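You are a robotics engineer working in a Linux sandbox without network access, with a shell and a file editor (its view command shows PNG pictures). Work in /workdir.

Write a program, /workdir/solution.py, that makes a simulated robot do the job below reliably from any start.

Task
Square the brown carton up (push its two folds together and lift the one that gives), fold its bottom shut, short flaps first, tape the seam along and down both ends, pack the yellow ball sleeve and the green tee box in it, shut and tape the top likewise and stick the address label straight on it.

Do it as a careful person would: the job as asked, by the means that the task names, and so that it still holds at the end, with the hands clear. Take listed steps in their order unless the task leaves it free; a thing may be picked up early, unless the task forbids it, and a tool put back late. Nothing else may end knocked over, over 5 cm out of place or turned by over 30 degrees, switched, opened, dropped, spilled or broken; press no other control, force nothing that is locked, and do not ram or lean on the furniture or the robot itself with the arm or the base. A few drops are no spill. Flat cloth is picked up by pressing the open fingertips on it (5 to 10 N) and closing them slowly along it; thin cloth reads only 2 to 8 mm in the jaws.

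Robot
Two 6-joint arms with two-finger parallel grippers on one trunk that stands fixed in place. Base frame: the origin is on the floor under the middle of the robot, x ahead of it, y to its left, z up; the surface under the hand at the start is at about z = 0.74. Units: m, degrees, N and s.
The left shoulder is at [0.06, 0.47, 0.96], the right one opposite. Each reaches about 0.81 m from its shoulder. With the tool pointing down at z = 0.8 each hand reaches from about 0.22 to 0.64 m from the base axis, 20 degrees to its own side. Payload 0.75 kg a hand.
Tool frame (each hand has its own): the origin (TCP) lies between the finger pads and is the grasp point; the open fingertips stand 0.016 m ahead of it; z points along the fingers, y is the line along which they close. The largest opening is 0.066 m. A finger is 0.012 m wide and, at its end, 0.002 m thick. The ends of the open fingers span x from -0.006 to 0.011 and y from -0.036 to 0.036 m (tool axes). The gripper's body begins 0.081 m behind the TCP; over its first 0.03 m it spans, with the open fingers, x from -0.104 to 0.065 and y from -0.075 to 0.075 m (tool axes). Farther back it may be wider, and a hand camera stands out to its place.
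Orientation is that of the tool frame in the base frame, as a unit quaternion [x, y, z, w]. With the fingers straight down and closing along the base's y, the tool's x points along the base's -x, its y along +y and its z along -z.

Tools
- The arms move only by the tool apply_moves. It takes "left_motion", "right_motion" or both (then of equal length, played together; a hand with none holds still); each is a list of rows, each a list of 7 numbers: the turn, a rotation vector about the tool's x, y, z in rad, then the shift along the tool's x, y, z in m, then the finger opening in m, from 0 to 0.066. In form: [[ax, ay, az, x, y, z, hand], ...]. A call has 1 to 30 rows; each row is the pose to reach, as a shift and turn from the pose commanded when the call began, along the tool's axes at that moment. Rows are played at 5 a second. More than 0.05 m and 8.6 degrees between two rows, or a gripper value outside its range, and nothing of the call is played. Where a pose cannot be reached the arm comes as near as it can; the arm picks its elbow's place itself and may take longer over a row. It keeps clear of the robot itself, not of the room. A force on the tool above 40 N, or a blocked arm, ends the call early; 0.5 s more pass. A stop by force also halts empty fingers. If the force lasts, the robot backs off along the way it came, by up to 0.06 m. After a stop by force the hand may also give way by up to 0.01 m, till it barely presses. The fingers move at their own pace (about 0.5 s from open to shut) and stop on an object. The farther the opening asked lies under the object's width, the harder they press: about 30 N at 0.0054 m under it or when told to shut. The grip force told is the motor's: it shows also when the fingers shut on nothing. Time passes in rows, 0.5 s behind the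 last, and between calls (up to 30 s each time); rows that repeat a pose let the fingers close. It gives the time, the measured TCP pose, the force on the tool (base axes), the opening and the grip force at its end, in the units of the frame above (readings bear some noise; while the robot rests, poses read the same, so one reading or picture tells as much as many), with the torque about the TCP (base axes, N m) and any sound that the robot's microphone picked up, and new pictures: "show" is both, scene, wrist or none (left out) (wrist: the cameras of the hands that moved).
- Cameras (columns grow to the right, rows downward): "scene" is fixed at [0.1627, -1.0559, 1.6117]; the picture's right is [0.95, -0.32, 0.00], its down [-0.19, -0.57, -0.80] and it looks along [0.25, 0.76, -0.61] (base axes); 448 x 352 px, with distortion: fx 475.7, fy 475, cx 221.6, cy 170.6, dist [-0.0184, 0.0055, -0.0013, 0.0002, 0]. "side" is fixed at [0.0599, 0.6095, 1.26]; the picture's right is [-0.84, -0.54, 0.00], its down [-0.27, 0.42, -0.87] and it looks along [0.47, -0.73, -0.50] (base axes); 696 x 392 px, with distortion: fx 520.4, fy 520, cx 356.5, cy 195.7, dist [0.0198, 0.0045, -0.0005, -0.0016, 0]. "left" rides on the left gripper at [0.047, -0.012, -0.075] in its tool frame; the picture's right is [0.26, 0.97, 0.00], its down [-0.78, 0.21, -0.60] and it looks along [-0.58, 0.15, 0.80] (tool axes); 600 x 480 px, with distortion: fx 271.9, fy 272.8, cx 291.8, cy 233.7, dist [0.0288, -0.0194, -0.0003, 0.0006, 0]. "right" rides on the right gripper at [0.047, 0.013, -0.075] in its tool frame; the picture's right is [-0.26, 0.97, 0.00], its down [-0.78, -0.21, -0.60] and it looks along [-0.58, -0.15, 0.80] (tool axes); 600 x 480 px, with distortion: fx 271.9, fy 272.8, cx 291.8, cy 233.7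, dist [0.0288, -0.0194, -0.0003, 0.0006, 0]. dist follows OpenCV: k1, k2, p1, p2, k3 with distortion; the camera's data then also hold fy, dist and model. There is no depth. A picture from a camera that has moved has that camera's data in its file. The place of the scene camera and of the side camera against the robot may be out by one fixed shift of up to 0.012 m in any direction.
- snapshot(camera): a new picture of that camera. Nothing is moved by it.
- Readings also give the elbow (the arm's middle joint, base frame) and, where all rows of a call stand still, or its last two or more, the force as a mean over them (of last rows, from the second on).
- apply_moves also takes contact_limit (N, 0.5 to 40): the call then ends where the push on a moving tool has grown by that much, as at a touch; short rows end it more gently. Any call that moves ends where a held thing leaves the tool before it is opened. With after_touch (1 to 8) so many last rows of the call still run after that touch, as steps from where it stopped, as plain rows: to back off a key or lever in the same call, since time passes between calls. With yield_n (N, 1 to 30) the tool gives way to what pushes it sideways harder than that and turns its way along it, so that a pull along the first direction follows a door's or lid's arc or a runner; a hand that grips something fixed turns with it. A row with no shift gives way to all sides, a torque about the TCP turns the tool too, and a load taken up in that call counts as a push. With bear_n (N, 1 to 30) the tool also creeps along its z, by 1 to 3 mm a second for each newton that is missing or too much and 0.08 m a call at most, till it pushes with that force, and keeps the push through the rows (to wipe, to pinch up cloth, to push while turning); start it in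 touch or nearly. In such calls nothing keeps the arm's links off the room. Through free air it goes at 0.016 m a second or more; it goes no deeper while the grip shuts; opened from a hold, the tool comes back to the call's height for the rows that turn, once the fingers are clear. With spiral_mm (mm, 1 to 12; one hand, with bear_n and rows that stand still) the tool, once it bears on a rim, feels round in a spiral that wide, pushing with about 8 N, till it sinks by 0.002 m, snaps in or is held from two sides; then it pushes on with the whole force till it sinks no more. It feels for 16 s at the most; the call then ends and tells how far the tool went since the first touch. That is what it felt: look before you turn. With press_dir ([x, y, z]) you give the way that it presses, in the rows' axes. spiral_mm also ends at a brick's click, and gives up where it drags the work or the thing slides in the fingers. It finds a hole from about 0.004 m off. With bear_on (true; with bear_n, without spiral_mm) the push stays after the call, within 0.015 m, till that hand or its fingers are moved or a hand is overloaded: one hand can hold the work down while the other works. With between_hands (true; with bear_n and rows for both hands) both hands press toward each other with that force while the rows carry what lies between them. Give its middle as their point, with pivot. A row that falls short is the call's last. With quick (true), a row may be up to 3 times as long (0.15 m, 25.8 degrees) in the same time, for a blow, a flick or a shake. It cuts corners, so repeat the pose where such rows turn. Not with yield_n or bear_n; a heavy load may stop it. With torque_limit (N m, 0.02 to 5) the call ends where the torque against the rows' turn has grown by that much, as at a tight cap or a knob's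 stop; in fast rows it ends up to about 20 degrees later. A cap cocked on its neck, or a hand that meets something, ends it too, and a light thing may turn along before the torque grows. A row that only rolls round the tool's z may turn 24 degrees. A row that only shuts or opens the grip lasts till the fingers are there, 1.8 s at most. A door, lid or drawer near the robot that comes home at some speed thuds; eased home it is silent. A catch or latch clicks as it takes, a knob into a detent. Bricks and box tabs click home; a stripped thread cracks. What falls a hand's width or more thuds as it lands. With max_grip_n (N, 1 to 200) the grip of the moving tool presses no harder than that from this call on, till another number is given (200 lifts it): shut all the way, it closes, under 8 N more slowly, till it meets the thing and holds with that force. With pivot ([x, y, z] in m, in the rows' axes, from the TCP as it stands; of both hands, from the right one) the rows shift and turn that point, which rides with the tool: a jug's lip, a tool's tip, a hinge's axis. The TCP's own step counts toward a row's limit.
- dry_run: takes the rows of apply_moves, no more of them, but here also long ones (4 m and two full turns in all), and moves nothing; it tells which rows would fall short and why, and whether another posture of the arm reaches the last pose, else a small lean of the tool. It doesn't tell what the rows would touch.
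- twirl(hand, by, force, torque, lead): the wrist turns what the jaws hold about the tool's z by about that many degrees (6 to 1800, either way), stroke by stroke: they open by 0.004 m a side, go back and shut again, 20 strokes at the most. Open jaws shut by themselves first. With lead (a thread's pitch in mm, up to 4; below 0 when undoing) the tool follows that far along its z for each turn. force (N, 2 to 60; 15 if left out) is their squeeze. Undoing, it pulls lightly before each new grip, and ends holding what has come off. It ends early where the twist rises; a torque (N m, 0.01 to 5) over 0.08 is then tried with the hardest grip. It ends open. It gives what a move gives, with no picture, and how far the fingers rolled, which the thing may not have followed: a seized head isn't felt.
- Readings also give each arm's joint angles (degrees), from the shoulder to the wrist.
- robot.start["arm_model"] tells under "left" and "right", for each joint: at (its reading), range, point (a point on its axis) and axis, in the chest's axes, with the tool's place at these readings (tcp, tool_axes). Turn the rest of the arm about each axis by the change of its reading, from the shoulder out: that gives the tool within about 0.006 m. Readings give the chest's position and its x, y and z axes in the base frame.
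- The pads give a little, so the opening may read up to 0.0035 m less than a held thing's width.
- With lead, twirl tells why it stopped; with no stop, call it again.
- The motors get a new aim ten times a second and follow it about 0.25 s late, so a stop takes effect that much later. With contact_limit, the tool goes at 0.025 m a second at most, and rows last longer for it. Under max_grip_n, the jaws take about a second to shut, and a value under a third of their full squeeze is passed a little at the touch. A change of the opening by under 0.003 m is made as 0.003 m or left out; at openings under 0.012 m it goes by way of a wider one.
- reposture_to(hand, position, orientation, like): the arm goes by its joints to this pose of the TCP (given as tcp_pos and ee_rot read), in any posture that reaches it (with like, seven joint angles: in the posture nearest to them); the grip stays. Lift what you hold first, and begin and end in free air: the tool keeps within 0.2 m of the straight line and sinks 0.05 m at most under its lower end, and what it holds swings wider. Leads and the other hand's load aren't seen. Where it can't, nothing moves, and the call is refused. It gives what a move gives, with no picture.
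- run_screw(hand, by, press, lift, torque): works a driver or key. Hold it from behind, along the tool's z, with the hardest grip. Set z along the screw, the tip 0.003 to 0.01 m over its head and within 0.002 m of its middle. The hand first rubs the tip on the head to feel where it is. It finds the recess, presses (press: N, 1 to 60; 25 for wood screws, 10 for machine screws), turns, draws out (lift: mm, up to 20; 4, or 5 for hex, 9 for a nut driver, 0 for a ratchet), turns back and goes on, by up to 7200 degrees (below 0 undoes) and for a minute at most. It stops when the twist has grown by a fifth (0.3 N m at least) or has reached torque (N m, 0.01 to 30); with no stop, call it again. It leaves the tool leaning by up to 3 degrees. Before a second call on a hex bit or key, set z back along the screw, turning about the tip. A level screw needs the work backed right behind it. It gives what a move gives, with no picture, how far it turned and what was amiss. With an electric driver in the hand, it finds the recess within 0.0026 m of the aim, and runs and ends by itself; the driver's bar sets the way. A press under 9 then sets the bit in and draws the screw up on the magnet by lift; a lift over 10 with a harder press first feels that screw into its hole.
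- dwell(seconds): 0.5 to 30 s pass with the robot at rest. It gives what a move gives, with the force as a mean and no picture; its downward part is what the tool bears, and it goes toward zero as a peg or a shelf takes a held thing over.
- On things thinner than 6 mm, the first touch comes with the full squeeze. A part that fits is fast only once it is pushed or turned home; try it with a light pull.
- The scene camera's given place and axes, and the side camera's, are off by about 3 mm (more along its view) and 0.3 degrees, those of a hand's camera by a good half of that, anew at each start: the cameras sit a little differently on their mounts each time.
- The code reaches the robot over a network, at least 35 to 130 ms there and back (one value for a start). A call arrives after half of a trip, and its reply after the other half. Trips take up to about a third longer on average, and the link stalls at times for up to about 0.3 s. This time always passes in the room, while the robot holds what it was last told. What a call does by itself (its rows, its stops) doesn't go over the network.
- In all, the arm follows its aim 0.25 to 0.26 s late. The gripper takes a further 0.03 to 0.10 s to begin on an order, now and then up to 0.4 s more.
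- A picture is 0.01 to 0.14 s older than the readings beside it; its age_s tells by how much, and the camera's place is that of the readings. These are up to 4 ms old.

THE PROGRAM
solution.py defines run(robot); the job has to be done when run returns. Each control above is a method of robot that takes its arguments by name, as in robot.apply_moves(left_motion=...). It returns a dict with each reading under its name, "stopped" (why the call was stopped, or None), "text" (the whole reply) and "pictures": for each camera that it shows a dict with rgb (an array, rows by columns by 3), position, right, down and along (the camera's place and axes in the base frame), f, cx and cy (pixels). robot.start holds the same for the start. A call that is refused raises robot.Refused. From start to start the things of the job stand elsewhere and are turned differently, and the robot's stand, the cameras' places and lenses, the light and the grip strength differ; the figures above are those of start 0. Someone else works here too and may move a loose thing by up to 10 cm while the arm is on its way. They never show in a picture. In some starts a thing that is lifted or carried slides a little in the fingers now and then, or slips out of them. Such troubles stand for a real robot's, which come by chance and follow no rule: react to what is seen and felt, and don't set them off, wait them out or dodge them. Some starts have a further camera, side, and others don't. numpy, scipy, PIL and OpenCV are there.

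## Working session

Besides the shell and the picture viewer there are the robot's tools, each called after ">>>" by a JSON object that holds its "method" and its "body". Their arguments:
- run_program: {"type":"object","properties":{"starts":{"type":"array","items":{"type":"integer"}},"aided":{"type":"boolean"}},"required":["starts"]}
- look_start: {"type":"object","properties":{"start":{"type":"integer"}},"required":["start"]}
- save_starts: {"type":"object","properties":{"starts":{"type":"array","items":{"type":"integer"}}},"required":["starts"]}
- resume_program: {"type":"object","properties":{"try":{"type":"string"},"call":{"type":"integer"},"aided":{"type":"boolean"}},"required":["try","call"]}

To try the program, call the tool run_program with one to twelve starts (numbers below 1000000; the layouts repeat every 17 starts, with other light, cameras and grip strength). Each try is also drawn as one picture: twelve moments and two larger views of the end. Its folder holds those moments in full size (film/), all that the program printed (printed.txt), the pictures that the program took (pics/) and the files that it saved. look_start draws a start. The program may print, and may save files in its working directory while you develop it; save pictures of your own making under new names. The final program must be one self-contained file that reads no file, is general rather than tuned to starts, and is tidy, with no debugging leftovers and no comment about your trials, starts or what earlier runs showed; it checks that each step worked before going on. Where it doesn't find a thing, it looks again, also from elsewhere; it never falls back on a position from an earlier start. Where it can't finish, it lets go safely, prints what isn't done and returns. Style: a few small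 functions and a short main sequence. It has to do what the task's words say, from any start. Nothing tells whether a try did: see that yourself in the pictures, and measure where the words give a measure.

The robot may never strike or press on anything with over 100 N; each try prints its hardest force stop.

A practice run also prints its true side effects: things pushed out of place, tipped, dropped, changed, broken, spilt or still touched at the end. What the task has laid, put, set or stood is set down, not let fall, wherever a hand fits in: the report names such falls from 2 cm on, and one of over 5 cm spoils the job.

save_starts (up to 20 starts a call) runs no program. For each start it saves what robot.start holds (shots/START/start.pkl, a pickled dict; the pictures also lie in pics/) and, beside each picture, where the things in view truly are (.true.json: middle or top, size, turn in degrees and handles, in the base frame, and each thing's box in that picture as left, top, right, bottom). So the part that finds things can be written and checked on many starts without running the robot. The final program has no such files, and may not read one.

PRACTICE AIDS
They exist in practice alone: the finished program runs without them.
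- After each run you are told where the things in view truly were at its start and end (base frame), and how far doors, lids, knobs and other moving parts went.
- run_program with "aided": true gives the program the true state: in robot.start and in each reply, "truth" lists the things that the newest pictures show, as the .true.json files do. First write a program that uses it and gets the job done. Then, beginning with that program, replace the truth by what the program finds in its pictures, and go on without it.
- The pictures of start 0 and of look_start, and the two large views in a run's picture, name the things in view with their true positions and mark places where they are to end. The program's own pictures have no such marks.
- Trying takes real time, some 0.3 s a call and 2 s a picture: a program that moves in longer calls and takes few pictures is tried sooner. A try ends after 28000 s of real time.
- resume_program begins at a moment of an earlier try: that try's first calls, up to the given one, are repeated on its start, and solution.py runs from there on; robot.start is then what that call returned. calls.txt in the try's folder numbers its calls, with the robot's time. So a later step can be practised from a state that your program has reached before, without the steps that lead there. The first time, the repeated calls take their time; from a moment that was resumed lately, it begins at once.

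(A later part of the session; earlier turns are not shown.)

```bash
cd /workdir; ls; ls dev
```

```text
__pycache__
dev
last.sh
mont.py
pics
runs
shots
solution.py
start0
v
aid.py
box.py
build.sh
c13.pkl
dbg.py
e1.py
e2.py
e3.py
e4.py
e5.py
fold.py
gun.py
hack.py
kin.py
mock.py
mot.py
old_back.py
old_fold.py
old_hold.py
standup.py
t0.py
t1.py
t2.py
t3.py
t4.py
t5.py
t6.py
vis.py
viz.py
```

```bash
cd /workdir/dev; cat kin.py mot.py
```

```text
from itertools import product

import numpy as np
import cv2
from scipy.spatial.transform import Rotation as Rot

SIDES = ("left", "right")
SIGN = {"left": -1.0, "right": 1.0}
SHOULDER = {"left": np.array([0.06, 0.47, 0.96]), "right": np.array([0.06, -0.47, 0.96])}
Q_LO = np.radians([-175, -104, 2, -175, -105, -175])
Q_HI = np.radians([175, 70, 178, 175, 126, 175])
TABLE = 0.74
X, Y, Z = np.eye(3)
OPEN = 0.066


def unit(v):
    v = np.asarray(v, float)
    return v / np.linalg.norm(v)


def rot(axis, deg):
    return Rot.from_rotvec(unit(axis) * np.radians(deg)).as_matrix()


def pose(p, R=np.eye(3)):
    T = np.eye(4)
    T[:3, :3], T[:3, 3] = R, p
    return T


def inv(T):
    return pose(-T[:3, :3].T @ T[:3, 3], T[:3, :3].T)


def at(T, p):
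    return np.asarray(p, float) @ T[:3, :3].T + T[:3, 3]


def axes(z, x=None, y=None):
    z = unit(z)
    if y is None:
        y = np.cross(z, x)
    y = unit(y - z * np.dot(y, z))
    return np.column_stack([np.cross(y, z), y, z])


def rotvec(R):
    return Rot.from_matrix(R).as_rotvec()


def angle(A, B):
    return np.degrees(np.linalg.norm(rotvec(A[:3, :3].T @ B[:3, :3])))


def blend(A, B, s):
    R = A[:3, :3] @ Rot.from_rotvec(s * rotvec(A[:3, :3].T @ B[:3, :3])).as_matrix()
    return pose((1 - s) * A[:3, 3] + s * B[:3, 3], R)


def rz(a):
    c, s = np.cos(a), np.sin(a)
    return np.array([[c, -s, 0], [s, c, 0], [0, 0, 1]])


def ry(a):
    c, s = np.cos(a), np.sin(a)
    return np.array([[c, 0, s], [0, 1, 0], [-s, 0, c]])


def fk(side, q, chain=False):
    s = SIGN[side]
    R = rz(s * q[0]) @ ry(q[1])
    elbow = SHOULDER[side] + R @ [0.0595, 0, 0.3]
    R = R @ ry(q[2])
    wrist = elbow + 0.3 * R[:, 2]
    R = R @ rz(s * q[3]) @ ry(q[4]) @ rz(s * q[5])
    T = pose(wrist + 0.2 * R[:, 2], R)
    return (T, elbow, wrist) if chain else T


def ik_all(side, T):
    s = SIGN[side]
    w = T[:3, 3] - 0.2 * T[:3, 2] - SHOULDER[side]
    upper, bend = np.hypot(0.0595, 0.3), np.arctan2(0.0595, 0.3)
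    d = np.linalg.norm(w)
    c = (d * d - upper ** 2 - 0.09) / (0.6 * upper)
    if abs(c) > 1:
        return []
    g = np.arccos(c)
    q2 = np.arctan2(np.hypot(w[0], w[1]), w[2]) - np.arctan2(0.3 * np.sin(g), upper + 0.3 * c) - bend
    yaw, q3 = np.arctan2(w[1], w[0]), g + bend
    M = (rz(yaw) @ ry(q2 + q3)).T @ T[:3, :3]
    out = []
    for f in (1, -1):
        q5 = f * np.arccos(np.clip(M[2, 2], -1, 1))
        q4, q6 = np.arctan2(f * M[1, 2], f * M[0, 2]), np.arctan2(f * M[2, 1], -f * M[2, 0])
        q = np.array([s * yaw, q2, q3, s * q4, q5, s * q6])
        if np.all(q >= Q_LO) and np.all(q <= Q_HI):
            out.append(q)
    return out


def ik(side, T, near):
    found = ik_all(side, T)
    return min(found, key=lambda q: np.abs(q - near).sum()) if found else None


class Failed(Exception):
    """A step that did not work out."""


def moved(T, d):
    return pose(T[:3, 3] + d, T[:3, :3])


def tool(tip, z, x=None, y=None):
    """The tool pose with its fingertips at `tip`."""
    R = axes(z, x, y)
    return pose(tip - 0.016 * R[:, 2], R)


def tilt(d, deg):
    """Straight down, leaning by so many degrees toward the level direction d."""
    return unit(d) * np.sin(np.radians(deg)) - Z * np.cos(np.radians(deg))


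def heading(deg):
    return np.array([np.cos(np.radians(deg)), np.sin(np.radians(deg)), 0])


def bearing(v):
    return np.degrees(np.arctan2(v[1], v[0]))


def steps(A, goals, step=0.025, turn=6.0):
    out = []
    for B in goals:
        n = int(np.ceil(max(np.linalg.norm((A - B)[:3, 3]) / step, angle(A, B) / turn, 1)))
        out += [blend(A, B, (k + 1) / n) for k in range(n)]
        A = B
    return out


def joint_lag(side, q, way, load, push):
    """How far each joint rests from its command: last moved that `way`, carrying `load` kg, pushing with that force."""
    def work(q):
        T, elbow, wrist = fk(side, q, True)
        weight = 9.8 * (1.1 * elbow[2] + 0.9 * wrist[2] + 0.9 * (T[2, 3] - 0.09 * T[2, 2]))
        return np.array([weight, T[:3, 3] @ (push + 9.8 * load * Z)])
    own, outer = np.array([work(q) - work(q + 1e-4 * u) for u in np.eye(6)]).T / 1e-4
    friction = [0.1, 0.12, 0.2, 0.22, 0.22, 0.2] + np.abs(own) * [0, 0.06, 0.055, 0, 0, 0]
    return np.radians(own * [0, 0.106, 0.105, 0.5, 0.33, 0] + outer * [0.72, 0.17, 0.17, 0.55, 0.4, 0.5] - way * friction)


def block(lo, hi):
    return pose((np.array(lo) + hi) / 2), np.abs(np.array(hi) - lo) / 2


def carried(T, boxes):
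    return [(T @ B, half) for B, half in boxes]


def skin(boxes, spacing=0.016):
    """Points all over the surfaces of the boxes."""
    out = []
    for T, half in boxes:
        grid = np.stack(np.meshgrid(*[np.linspace(-1, 1, int(2 * h / spacing) + 2) for h in half]), -1).reshape(-1, 3)
        out.append(at(T, grid[np.abs(grid).max(1) == 1] * half))
    return np.vstack(out)


def gap(points, boxes):
    """The least distance from the points to the boxes; below 0 where a point lies inside."""
    least, middle = 0.1, (points.max(0) + points.min(0)) / 2
    spread = np.linalg.norm(points - middle, axis=1).max()
    for T, half in boxes:
        if np.linalg.norm(np.maximum(np.abs((middle - T[:3, 3]) @ T[:3, :3]) - half, 0)) < spread + least:
            d = np.abs((points - T[:3, 3]) @ T[:3, :3]) - half
            least = min(least, (np.linalg.norm(np.maximum(d, 0), axis=1) + np.minimum(d.max(1), 0)).min())
    return least


BODY = [block([-0.022, -0.075, -0.072], [0.022, 0.075, -0.1]), block([0.022, -0.03, -0.073], [0.065, 0.03, -0.1]),
        block([-0.115, -0.035, -0.09], [-0.04, 0.035, -0.137]), block([-0.03, -0.03, -0.1], [0.03, 0.03, -0.22])]
BODY_SKIN = skin(BODY)


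def fingers(width):
    return [block([-x, s * width / 2, z0], [x, s * (width / 2 + y), z1]) for s in (1, -1)
            for x, y, z0, z1 in ((0.01, 0.006, 0.016, -0.005), (0.018, 0.015, -0.005, -0.03), (0.026, 0.024, -0.03, -0.072))]


def limbs(side, q):
    """The forearm and the upper arm, as boxes."""
    _, elbow, wrist = fk(side, q, True)
    return [(pose((a + b) / 2, axes(b - a, y=np.cross(b - a, Z + 1e-3 * X))), np.array([0.03, 0.03, np.linalg.norm(b - a) / 2 + 0.02]))
            for a, b in ((elbow, wrist), (SHOULDER[side], elbow))]


def postures(side, path):
    """The ways in which an arm can follow a path: how awkward each is, and its joint angles."""
    poses = steps(path[0], path[1:], 0.025, 10)
    for first in ik_all(side, path[0]):
        qs = [first]
        for T in poses:
            qs.append(ik(side, T, qs[-1]))
            if qs[-1] is None or np.abs(qs[-1] - qs[-2]).max() > 0.8:
                break
        else:
            qs = np.array(qs)
            room = np.minimum(qs - Q_LO, Q_HI - qs).min(0) - [0, 0, 0.2, 0, 0, 0]
            if room.min() > 0.1:
                tight = np.maximum(0.35 - np.r_[room, np.abs(qs[:, 4]).min()], 0)
                yield 20 * tight @ tight + 0.03 * np.abs(qs[:, [3, 5]]).max(0).sum(), qs


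class Arm:
    """One arm. Poses are true ones; `offset` is what its joint readings lack."""

    def __init__(self, rig, side):
        self.rig, self.side = rig, side
        self.offset, self.mount, self.load, self.cargo = np.zeros(6), np.eye(4), 0.0, []
        self.way, self.push, self.pushed = np.zeros(6), np.zeros(3), np.zeros(3)
        self.sent = self.read
        self.goal = self.q
        self.grip = OPEN if self.width > 0.06 else 0.0

    def reading(self, name):
        return self.rig.last[f"{self.side}_{name}"]

    read = property(lambda self: pose(self.reading("tcp_pos"), Rot.from_quat(self.reading("ee_rot")).as_matrix()))
    q = property(lambda self: np.radians(np.delete(self.reading("joint angles"), 2)) + self.offset)
    tcp = property(lambda self: fk(self.side, self.q) @ inv(fk(self.side, self.q - self.offset)) @ self.read)
    aim = property(lambda self: fk(self.side, self.goal))
    width = property(lambda self: self.reading("width"))
    force = property(lambda self: np.array(self.reading("wrist_force")))

    def joints(self, path, q=None):
        q, out = self.goal if q is None else q, []
        for T in path:
            q = ik(self.side, T, q)
            if q is None:
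                raise Failed(f"the {self.side} hand cannot reach {T[:3, 3].round(3)}")
            out.append(q)
        return out

    def commands(self, qs):
        """The poses to ask for, so that the arm gets to these joint angles in spite of sag and friction."""
        out, way, q0 = [], self.way, self.goal
            way = np.clip(way + (q - q0) / 0.003, -1, 1)
            push = self.pushed + (self.push - self.pushed) * (k + 1) / len(qs)
            out.append((q, way, fk(self.side, q - self.offset - joint_lag(self.side, q, way, self.load, push))))
            q0 = q
        return out

    def move(self, *goals, grip=None, step=0.025, turn=6.0, **options):
        grips = None if grip is None else {self: grip}
        return self.rig.play({self: self.joints(steps(self.aim, goals, step, turn))}, grips, **options)

    def shift(self, d, **options):
        return self.move(moved(self.aim, d), **options)

    def touch(self, d, limit=5.0):
        return self.shift(d, step=0.005, contact_limit=limit)

    def jaws(self, width, **options):
        return self.rig.play({self: [self.goal] * 2}, {self: width}, **options)

    def repose(self, q):
        self.way = np.sign(q - self.goal)
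        T = fk(self.side, q - self.offset - joint_lag(self.side, q, self.way, self.load, self.push))
        self.rig.last = self.rig.robot.reposture_to(
            hand=self.side, position=T[:3, 3].tolist(), orientation=Rot.from_matrix(T[:3, :3]).as_quat().tolist(),
            like=np.insert(np.degrees(q - self.offset), 2, 0).tolist())
        self.sent, self.goal, self.pushed = T, q, self.push

    def shape(self, q=None):
        q = self.goal if q is None else q
        return carried(fk(self.side, q), BODY + fingers(self.width) + self.cargo) + limbs(self.side, q)

    def obstacles(self, without=()):
        other = self.rig.arms[self.side == "left"]
        return [box for name, boxes in self.rig.world.items() if name not in without for box in boxes] + other.shape()

    def room(self, qs, boxes, whole=False):
        """How near the arm comes to the boxes; the fingers and what they hold count only if `whole`."""
        hand = np.vstack([BODY_SKIN, skin(fingers(self.width) + self.cargo)]) if whole else BODY_SKIN
        least = np.inf
        for q in qs:
            T, elbow, wrist = fk(self.side, q, True)
            least = min(least, gap(at(T, hand), boxes), gap(np.linspace(elbow, wrist, 9), boxes) - 0.035)
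        return least

    def choose(self, make, options, boxes=None, penalty=lambda *option: 0.0, margin=0.012):
        """The option whose path, make(*option), is easiest and clearest; gives it with its first joint angles."""
        boxes = self.obstacles() if boxes is None else boxes
        found = [(cost + penalty(*o), o, qs) for o in options for cost, qs in postures(self.side, make(*o))]
        best = np.inf, None, None, None
        for cost, option, qs in sorted(found, key=lambda f: f[0]):
            if cost >= best[0]:
                break
            room = self.room(qs, boxes)
            cost += 2 * (max(margin - room, 0) / margin) ** 2
            if cost < best[0]:
                best = cost, option, qs[0], room
        if best[1] is None:
            raise Failed(f"the {self.side} hand cannot reach {make(*options[0])[-1][:3, 3].round(3)}")
        print("choose", self.side, np.round(best[1], 3), "cost %.2f room %.0f" % (best[0], best[3] * 1000), np.degrees(best[2]).round())
        return best[1], best[2]

    def travel(self, q):
        """Go by the joints to q, round whatever is in the way."""
        boxes, rng = self.obstacles(), np.random.default_rng(0)
        ends = [self.room([e], boxes, True) for e in (self.goal, q)]

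        def clear(a, b, first, last):
            n = int(np.abs((b - a) * [8, 8, 6, 3, 3, 2]).sum() * 3) + 2
            need = np.minimum(0.03, np.minimum(first + 0.004 * np.arange(n), last + 0.004 * np.arange(n)[::-1]) - 0.002)
            line = np.linspace(a, b, n)
            return all(self.room([line[i]], boxes, True) >= need[i] for i in rng.permutation(n))

        def lifted(a, scale):
            via = a + scale * rng.normal(size=6) * [0.5, 0.3, 0.3, 0.6, 0.6, 0.6] - scale * np.array([0, 0.4, 0.15, 0, 0, 0])
            return np.clip(via, Q_LO + [0, 0.9, 0.3, 0.1, 0.1, 0.1], Q_HI - [0, 0.1, 0.5, 0.1, 0.1, 0.1])

        for trial in range(300):
            scale = 0.25 + trial / 200
            vias = [] if trial == 0 else [lifted((self.goal + q) / 2, scale)] if trial % 2 else [lifted(self.goal, scale), lifted(q, scale)]
            route, rooms = [self.goal, *vias, q], [ends[0]] + [0.1] * len(vias) + [ends[1]]
            if all(self.room([v], boxes, True) > 0.03 for v in vias) and all(map(clear, route, route[1:], rooms, rooms[1:])):
                print("travel", self.side, trial, np.round(ends, 3))
                for a, b in zip(route, route[1:]):
                    n = int(np.abs(b - a).max() / 1.3) + 1
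                    for k in range(n):
                        self.repose(a + (b - a) * (k + 1) / n)
                return
        raise Failed(f"the {self.side} arm finds no free way")

    def begin(self, make, options=((),), **rules):
        """Go to the start of the best of the paths; gives its option."""
        option, q = self.choose(make, list(options), **rules)
        self.travel(q)
        return option

    def look(self):
        view = View(self.rig.picture(self.side), self.read, self.width)
        view.T, view.tcp = self.tcp @ inv(self.read) @ view.T @ self.mount, self.tcp
        return view


class Rig:
    def __init__(self, robot):
        self.robot, self.last = robot, robot.start
        self.world = {"table": [block([0, -2, 0], [2, 2, TABLE])], "stand": [block([-0.3, -0.6, 0], [0.19, 0.6, 0.83])]}
        self.arms = self.left, self.right = Arm(self, "left"), Arm(self, "right")

    def picture(self, camera):
        self.shot = self.robot.snapshot(camera=camera)
        return self.shot["pictures"][camera]

    def play(self, paths, grips=None, **options):
        """Play joint paths (arm: list of joint angles) together; gives the reason of a stop, or None."""
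        n = max(map(len, paths.values()))
        plan = {arm: arm.commands(list(qs) + [qs[-1]] * (n - len(qs))) for arm, qs in paths.items()}
        widths = {arm: np.broadcast_to((grips or {}).get(arm, arm.grip), n) for arm in paths}
        rows = {arm: [] for arm in paths}
        for i in range(n):
            before = {arm: rows[arm][-1][2] if rows[arm] else arm.sent for arm in paths}
            parts = max(len(steps(before[arm], [plan[arm][i][2]], 0.048, 8.3)) for arm in paths)
            for arm in paths:
                q, way, T = plan[arm][i]
                rows[arm] += [(q, way, blend(before[arm], T, (k + 1) / parts), widths[arm][i]) for k in range(parts)]
        for i in range(0, len(next(iter(rows.values()))), 30):
            motion = {}
            for arm in paths:
                deltas = [(inv(arm.sent) @ T, w) for _, _, T, w in rows[arm][i:i + 30]]
                motion[arm.side + "_motion"] = [np.r_[rotvec(D[:3, :3]), D[:3, 3], w].tolist() for D, w in deltas]
            self.last = self.robot.apply_moves(**motion, **options)
            why = self.last["stopped"]
            for arm in paths:
                arm.goal, arm.way, arm.sent, arm.grip = rows[arm][i:i + 30][-1]
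                arm.pushed = arm.push
                if why:
                    arm.goal, arm.way, arm.push, arm.pushed = arm.q, np.zeros(6), np.zeros(3), np.zeros(3)
                    arm.sent = arm.commands([arm.q])[0][2] if "row's line" in why else arm.read
            if why:
                print("STOP", why[:100])
                return why

    def both(self, *pairs, step=0.025, turn=6.0, grips=None, **options):
        """Move the hands together through pairs of poses (left, right)."""
        paths = [self.left.aim], [self.right.aim]
        for pair in pairs:
            n = max(len(steps(path[-1], [T], step, turn)) for path, T in zip(paths, pair))
            for path, T in zip(paths, pair):
                path += [blend(path[-1], T, (k + 1) / n) for k in range(n)]
        return self.play({arm: arm.joints(path[1:]) for arm, path in zip(self.arms, paths)}, grips, **options)


CAM = {s: pose([0.047, 0.0125 * SIGN[s], -0.075],
               axes([-0.58, -0.15 * SIGN[s], 0.80], x=[-0.26 * SIGN[s], 0.97, 0])) for s in SIDES}
```

```bash
cd /workdir/dev; cat box.py aid.py fold.py gun.py e3.py
```

```text
LENGTH, WIDTH, HEIGHT, FLAP, CARD = 0.21, 0.15, 0.101, 0.0755, 0.003


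class Carton:
    """T lies at its middle, x along the seam, z to the upper flaps. Its sides are 0 and 1 (+x, -x), 2 and 3 (+y, -y)."""

    def __init__(self, T, skew=90.0, upper=(0, 0, 0, 0), lower=(0, 0, 0, 0)):
        self.T, self.skew, self.upper, self.lower = T, skew, list(upper), list(lower)

    def wall(self, side):
        """A frame at the middle of a wall's inner face: x along it, y inward."""
        e = heading(self.skew)
        p, d = ((LENGTH / 2 * X, e), (-LENGTH / 2 * X, -e), (WIDTH / 2 * e, -X), (-WIDTH / 2 * e, X))[side]
        return self.T @ pose(p, axes(Z, x=d))

    def hinge(self, side, fold=0.0, up=1):
        """A flap's frame: x along its crease, z along the flap to its end, y to its inner side."""
        return self.wall(side) @ pose(up * (HEIGHT / 2 - 0.004 * (side < 2)) * Z, rot(Y, 90 - 90 * up) @ rot(X, -fold))

    def boxes(self, without=None):
        out = []
        for side, half in enumerate((WIDTH / 2, WIDTH / 2, LENGTH / 2, LENGTH / 2)):
            out += carried(self.wall(side), [block([-half, -CARD, -HEIGHT / 2], [half, 0, HEIGHT / 2])])
            flap = [block([0.004 * (side < 2) - half, -CARD, 0], [half - 0.004 * (side < 2), 0, FLAP])]
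            out += carried(self.hinge(side, self.lower[side], -1), flap)
            if side != without:
                out += carried(self.hinge(side, self.upper[side]), flap)
        return out


LOG = open("log.txt", "w")
np.set_printoptions(suppress=True, linewidth=200)
KNOWN = {13: ([0.78, 0.81, -0.69, -0.96, -2.52, 4.66], [-0.61, 0.43, -0.93, 1.72, 1.03, -1.19])}


def print(*a):
    import builtins
    builtins.print(*a, file=LOG, flush=True)


def known(r, k):
    for arm, o in zip((r.left, r.right), KNOWN[k]):
        arm.offset = np.radians(o); arm.goal = arm.q


def truth(r, name):
    for src in (getattr(r, "shot", {}), r.last, r.robot.start):
        for t in src.get("truth", []):
            if t["name"] == name:
                return t


def tcarton(r):
    """Box frame (x along the front wall to the left fold, y front to back, z bottom to top), if square."""
    d = {t["name"][13:]: t for t in r.last["truth"] if t["name"].startswith("brown carton")}
    H = -unit(next(d[n + " wall"]["axis"] for n in ("right", "back", "left") if n + " wall" in d))
    L = unit(next(k * np.array(d[n + " flap"]["axis"]) for n, k in (("front bottom", 1), ("front top", -1), ("back bottom", -1), ("back top", 1)) if n + " flap" in d))
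    R = axes(H, x=L)
    return pose(np.array(d[""]["centre"]) + 0.0765 * R[:, 1], R)


def tstate(r, tag=""):
    d = {t["name"]: t for t in r.last.get("truth", [])}
    a = lambda n: "%4s" % (round(d["brown carton " + n]["now"], 1 if "wall" in n else None) if "brown carton " + n in d else "-")
    c = d.get("brown carton", {})
    print(tag, "t=%.0f" % r.last["time"], "walls", a("right wall"), a("left wall"),
          "| bot LRFB", *[a(w + " bottom flap") for w in ("left", "right", "front", "back")],
          "| top", *[a(w + " top flap") for w in ("left", "right", "front", "back")], c.get("centre"), c.get("yaw"), c.get("tilt"))


def rep(a, tag=""):
    T, C = a.tcp, a.aim
    print(tag, a.side[0], "pos", T[:3, 3].round(3), "err", ((T - C)[:3, 3] * 1000).round(0),
          np.degrees(rotvec(T[:3, :3] @ C[:3, :3].T)).round(0), "F", a.force.round(0), "w", a.width, "q", np.degrees(a.q).round(0))


DATA = []
_play = Rig.play


def _logged(self, paths, grips=None, **o):
    why = _play(self, paths, grips, **o)
    if not why and "bear_n" not in o:
        for a in paths:
            DATA.append(dict(side=a.side, qc=ik(a.side, a.sent, a.q), q=a.q - a.offset, F=a.force, M=np.array(a.reading("ft_torque")), way=a.way, load=a.load))
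        import pickle; pickle.dump(DATA, open("data.pkl", "wb"))
    return why


Rig.play = _logged


_init = Rig.__init__


def _saved(self, robot):
    import pickle
    if type(robot).__name__ != "R":
        open("begin.txt", "w").write(repr({k: v for k, v in robot.start.items() if k != "pictures"}))
    _init(self, robot)


Rig.__init__ = _saved


def tworld(r):
    for src in (r.robot.start, r.last, getattr(r, "shot", {})):
        for t in src.get("truth", []):
            if t["name"] in ("yellow ball sleeve", "green tee box", "label feeder", "red tape gun", "address label"):
                r.world[t["name"]] = [(pose(t["centre"], rot(Z, t["yaw"])), np.array(t["size"]) / 2)]
    r.world["leaflet"] = [block([0.76, -0.5, 0.74], [0.95, 0.3, 1.005])]


def tstand(r):
    """The standing carton's frame (x to the left, z up), its skew, and its upper and lower flaps."""
    look(r); B = tcarton(r); th = wall(r)
    d = {t["name"][13:]: t for t in r.last["truth"] if t["name"].startswith("brown carton")}
    c = at(B, [-0.075 / np.tan(np.radians(th)) * np.sin(np.radians(th)), -0.075 + 0.075 * np.sin(np.radians(th)), 0])
    up = np.sign(B[2, 2]); sx = np.sign(B[1, 0])
    C = pose(c, axes(up * B[:3, 2], x=sx * B[:3, 0]))
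    sy = np.sign(C[:3, 1] @ B[:3, 1])
    skew = 180 - th if sx * sy > 0 else th
    names = ["left", "right"][::int(sx)] + ["back", "front"][::int(sy)]
    ang = lambda w: [d.get(f"{n} {w} flap", {}).get("now", 0) for n in names]
    upper, lower = (ang("top"), ang("bottom"))[::int(up)]
    box = Carton(C, skew, upper, lower)
    tworld(r); r.world["carton"] = box.boxes()
    return box


def again(r, box):
    return box if type(r.robot).__name__ == "R" else tstand(r)


HOME = np.radians([15, -5, 90, 0, 85, 0])


def around(arm, box, side=None):
    return arm.obstacles(["carton"]) + box.boxes(side)


def on_top_edge(x, lean, k, back=0.0, depth=0.028):
    """The tool's pose in a flap's frame, its jaws over the flap's end."""
    z = rot(Y, lean) @ -Z
    return tool(np.array([x, -CARD / 2, FLAP - depth]) - back * z, z, y=k * Y)


def on_side_edge(end, lean, k, back=0.0, radius=0.06, depth=0.023):
    """The tool's pose in a long flap's frame, its jaws over the flap's side edge."""
    z = rot(Y, end * lean) @ -Z
    return tool(np.array([end * (LENGTH / 2 - depth), -CARD / 2, radius]) - back * z, z, y=k * Y)


def grip_flap(arm, T):
    arm.jaws(0.035)
    arm.move(T, step=0.015)
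    arm.jaws(0)
    if arm.width < 0.001:
        raise Failed("a flap was missed")


def let_go(arm, back=0.06, width=0.035):
    arm.jaws(width)
    arm.move(arm.aim @ pose(-back * Z), step=0.015)


def crease(r, box, side):
    """Break a short flap's crease by bending it in the jaws; it then keeps the walls from racking."""
    arm, first = r.arms[side], box.upper[side]
    bent = lambda x, lean, k, to, folds: [moved(box.hinge(side, a), 0.002 * Z) @ on_top_edge(x, lean, k) for a in folds]
    make = lambda *o: [box.hinge(side, first) @ on_top_edge(*o[:3], 0.06), *bent(*o, np.linspace(first, o[3], 4))]
    o = arm.begin(make, product((-0.035, 0, 0.035), (-30, -15, 0, 15, 30), (1, -1), (42, 48)), boxes=around(arm, box, side),
                  penalty=lambda x, lean, k, to: (lean / 90) ** 2 - to / 25 + 3, margin=0.012)
    grip_flap(arm, box.hinge(side, first) @ on_top_edge(*o[:3]))
    arm.move(*bent(*o, np.linspace(first, o[3], 12)), *bent(*o, np.linspace(o[3], 20, 5)))
    box.upper[side] = 20
    let_go(arm); tstate(r, "creased")
    r.world["carton"] = box.boxes()


def hold(r, arm, box, goal):
    """Take the near long flap and slide the carton to the goal."""
    x = 0.07 * SIGN[arm.side]
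    G = lambda *o: inv(box.T) @ box.hinge(2, box.upper[2]) @ on_top_edge(x, *o)
    o = arm.begin(lambda *o: [box.T @ G(*o, 0.06), box.T @ G(*o), goal @ G(*o)], product(SIGN[arm.side] * np.array([15, 30, 45]), (1, -1)),
                  penalty=lambda lean, k: ((abs(lean) - 35) / 60) ** 2)
    grip_flap(arm, box.T @ G(*o))
    arm.move(moved(goal @ G(*o), 0.002 * Z), step=0.01)
    arm.move(goal @ G(*o))
    box.T = goal
    r.world["carton"] = box.boxes()


def push_short(r, box, side, to=110, radius=0.056):
    """Push a short flap over with the shut fingertips, close to the wall that is held."""
    arm, near, first = r.arms[side], 1 - 2 * side, box.upper[side]

    def path(o, folds, off=0.0):
        sway, lean, k = o
        z = rot(Y, sway) @ tilt(Y, lean)
        return [box.hinge(side) @ tool(rot(X, -a) @ np.array([0.042 * near, -CARD - 0.002 - off, radius]), z, x=k * X) for a in folds]

    o = arm.begin(lambda *o: path(o, [first], 0.045) + path(o, np.linspace(first, to, 5)),
                  product((-30, -15, 0, 15, 30), (15, 30), (1, -1)), boxes=around(arm, box, side))
    arm.jaws(0)
    arm.move(*path(o, [first], 0.008))
    for a in np.linspace(first, to, 7)[1:]:
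        arm.move(*path(o, [a - 12, a - 6, a]), step=0.004); tstate(r, "push %d" % a)
    arm.move(*path(o, np.linspace(to, 50, 8)), *path(o, [40], 0.04), step=0.01); tstate(r, "back")
    box.upper[side] = 56
    r.world["carton"] = box.boxes()


def pinch_short(r, box, side, depth=0.026):
    """Pinch a short flap toward its wall, so that it stays down."""
    arm, near = r.arms[side], 1 - 2 * side
    hand = lambda x, sway, k, y, z: box.hinge(side) @ tool(np.array([-near * x, y, z]), rot(Y, near * sway) @ -Z, x=k * X)
    make = lambda *o: [hand(*o, 0.018, 0.07), hand(*o, 0.018, -depth), hand(*o, 0.0, -depth)]
    o = arm.begin(make, product((0.015, 0.03, 0.04, 0.05), (10, 20, 30), (1, -1)), boxes=around(arm, box, side), margin=0.02)
    above, wide, narrow = make(*o)
    arm.jaws(OPEN)
    arm.move(wide, step=0.008); tstate(r, "down"); rep(arm)
    arm.move(*[blend(wide, narrow, s) for s in (0.25, 0.5, 0.75)], grip=[0.055, 0.045, 0.035])
    arm.move(narrow, narrow, grip=0.009); tstate(r, "pinch"); print(arm.width)
    arm.move(*[blend(narrow, wide, s) for s in (0.5, 1, 1)], grip=[0.04, 0.055, 0.055])
    arm.move(above)
    box.upper[side] = 90
    r.world["carton"] = box.boxes()
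    look(r, "short done")


def crease_long(r, box, side, bend=78, goal=None):
    """The right hand takes a long flap by its side edge and bends it over; it keeps hold."""
    arm, first, end = r.right, box.upper[side], 1 if side == 2 else -1
    bent = lambda o, folds: [box.hinge(side, a) @ on_side_edge(end, *o) for a in folds]
    o = arm.begin(lambda *o: [box.hinge(side, first) @ on_side_edge(end, *o, 0.06), *bent(o, np.linspace(first, bend, 4))],
                  product((60, 75, 90, 105), (1, -1)), boxes=around(arm, box, side), penalty=lambda lean, k: ((lean - 90) / 60) ** 2)
    grip_flap(arm, bent(o, [first])[0]); tstate(r, "gripped")
    if goal is not None:
        box.T = goal
        arm.move(*bent(o, [first]), step=0.01)
    arm.move(*bent(o, np.linspace(first, bend, 16))); look(r, "bent"); rep(arm)
    box.upper[side] = bend - 5
    r.world["carton"] = box.boxes()
    return lambda to: bent(o, np.linspace(bend, to, 6))


def fold_long(r, box, skip=False):
    le, ri = r.arms
    if not skip:
        ri.move(*crease_long(r, box, 3)(35)); let_go(ri)
        box.upper[3] = 30
        box = again(r, box)
    ri.move(*crease_long(r, box, 2, goal=pose([0.435, -0.1, box.T[2, 3]], axes(Z, x=Y)))(62)); box.upper[2] = 60
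    box = again(r, box)
    hand = lambda lean, k, y, z: box.T @ tool(np.array([0.04, y, HEIGHT / 2 + z]), tilt(-X, lean), y=k * Y)
    make = lambda *o: [hand(*o, y, z) for y, z in ((-0.027, 0.1), (-0.027, 0.058), (-0.004, 0.047), (0.002, 0.028), (0, 0.003))]
    o = le.begin(make, product((30, 40, 45), (1, -1)), boxes=around(le, box), penalty=lambda lean, k: 1 - lean / 100)
    path = make(*o)
    le.jaws(OPEN)
    le.move(*path[1:3], step=0.008); tstate(r, "over")
    le.push = -6 * Z
    le.move(path[3], step=0.004); look(r, "half"); rep(le)
    let_go(ri, width=0.025); tstate(r, "right off")
    le.push = -16 * Z
    le.move(path[4], step=0.004); look(r, "pressed"); rep(le)
    box.upper[2:] = 90, 90
    r.world["carton"] = box.boxes()


def aimed(side, target, z, x, distance):
    """The tool pose, with these axes, that has the target in the upper middle of its camera's picture."""
    R = axes(z, x=x)
    ray = R @ CAM[side][:3, :3] @ unit([0, -0.42, 1])
    return pose(target - distance * ray - R @ CAM[side][:3, 3], R)


ROLLER, ROLLER_R = np.array([0.1415, -0.0505, 0]), 0.012
GUN = [block([-0.153, -0.027, -0.016], [-0.033, -0.007, 0.016]), block([-0.016, -0.043, -0.029], [0.09, 0.063, 0.029]),
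       block([0.09, -0.063, -0.029], [0.154, -0.02, 0.029])]


def gun_grip(lean, back=0.0):
    z = tilt(X, lean)
    return tool(np.array([-0.052, -0.017, -0.017]) - back * Z, z, x=-X)


def take_gun(r, G, lean=30):
    arm = r.right
    r.world["gun"] = carried(G, GUN)
    r.world.pop("red tape gun", None)
    arm.begin(lambda: [G @ gun_grip(lean, 0.07), G @ gun_grip(lean)])
    arm.jaws(0.045); arm.move(G @ gun_grip(lean), step=0.01); rep(arm); r.picture("right")
    arm.jaws(0); rep(arm); r.picture("right")
    arm.load, arm.cargo = 0.3, carried(inv(gun_grip(lean)), GUN)
    del r.world["gun"]
    arm.shift(0.12 * Z, step=0.01); r.last = r.robot.dwell(seconds=1); rep(arm); r.picture("right"); tgun(r, lean)
    return gun_grip(lean)


def tgun(r, lean=30):
    t = [t for t in r.shot["truth"] if "tape" in t["name"]]
    print("gun expected", (r.right.tcp @ inv(gun_grip(lean)))[:3, 3].round(3), at(r.right.tcp @ inv(gun_grip(lean)), [-0.093, -0.017, 0]).round(3), t)


def rolling(box, grip, x, z, lean=0.0):
    """The tool's pose with the roller's axis x along the seam and z above the carton's top."""
    R = rot(Y, lean) @ axes(Y, x=-Z)
    return box.T @ pose(np.array([x, 0, HEIGHT / 2 + CARD + z]) - R @ ROLLER, R) @ grip


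def run(robot):
    r = Rig(robot); known(r, 13)
    le, ri = r.arms
    ri.repose(ri.goal); le.repose(le.goal)
    box = tstand(r)
    fold_long(r, box, True)
    box = again(r, box)
    grip = take_gun(r, pose([0.524, -0.626, 0.769], rot(Z, 10)))
    w = -LENGTH / 2 - CARD - ROLLER_R
    ri.begin(lambda: [rolling(box, grip, w - 0.04, -0.03), rolling(box, grip, w, 0.012), rolling(box, grip, 0, 0.012)])
    r.last = robot.dwell(seconds=1); rep(ri); r.picture("right"); tgun(r); r.picture("left"); r.picture("side")
```

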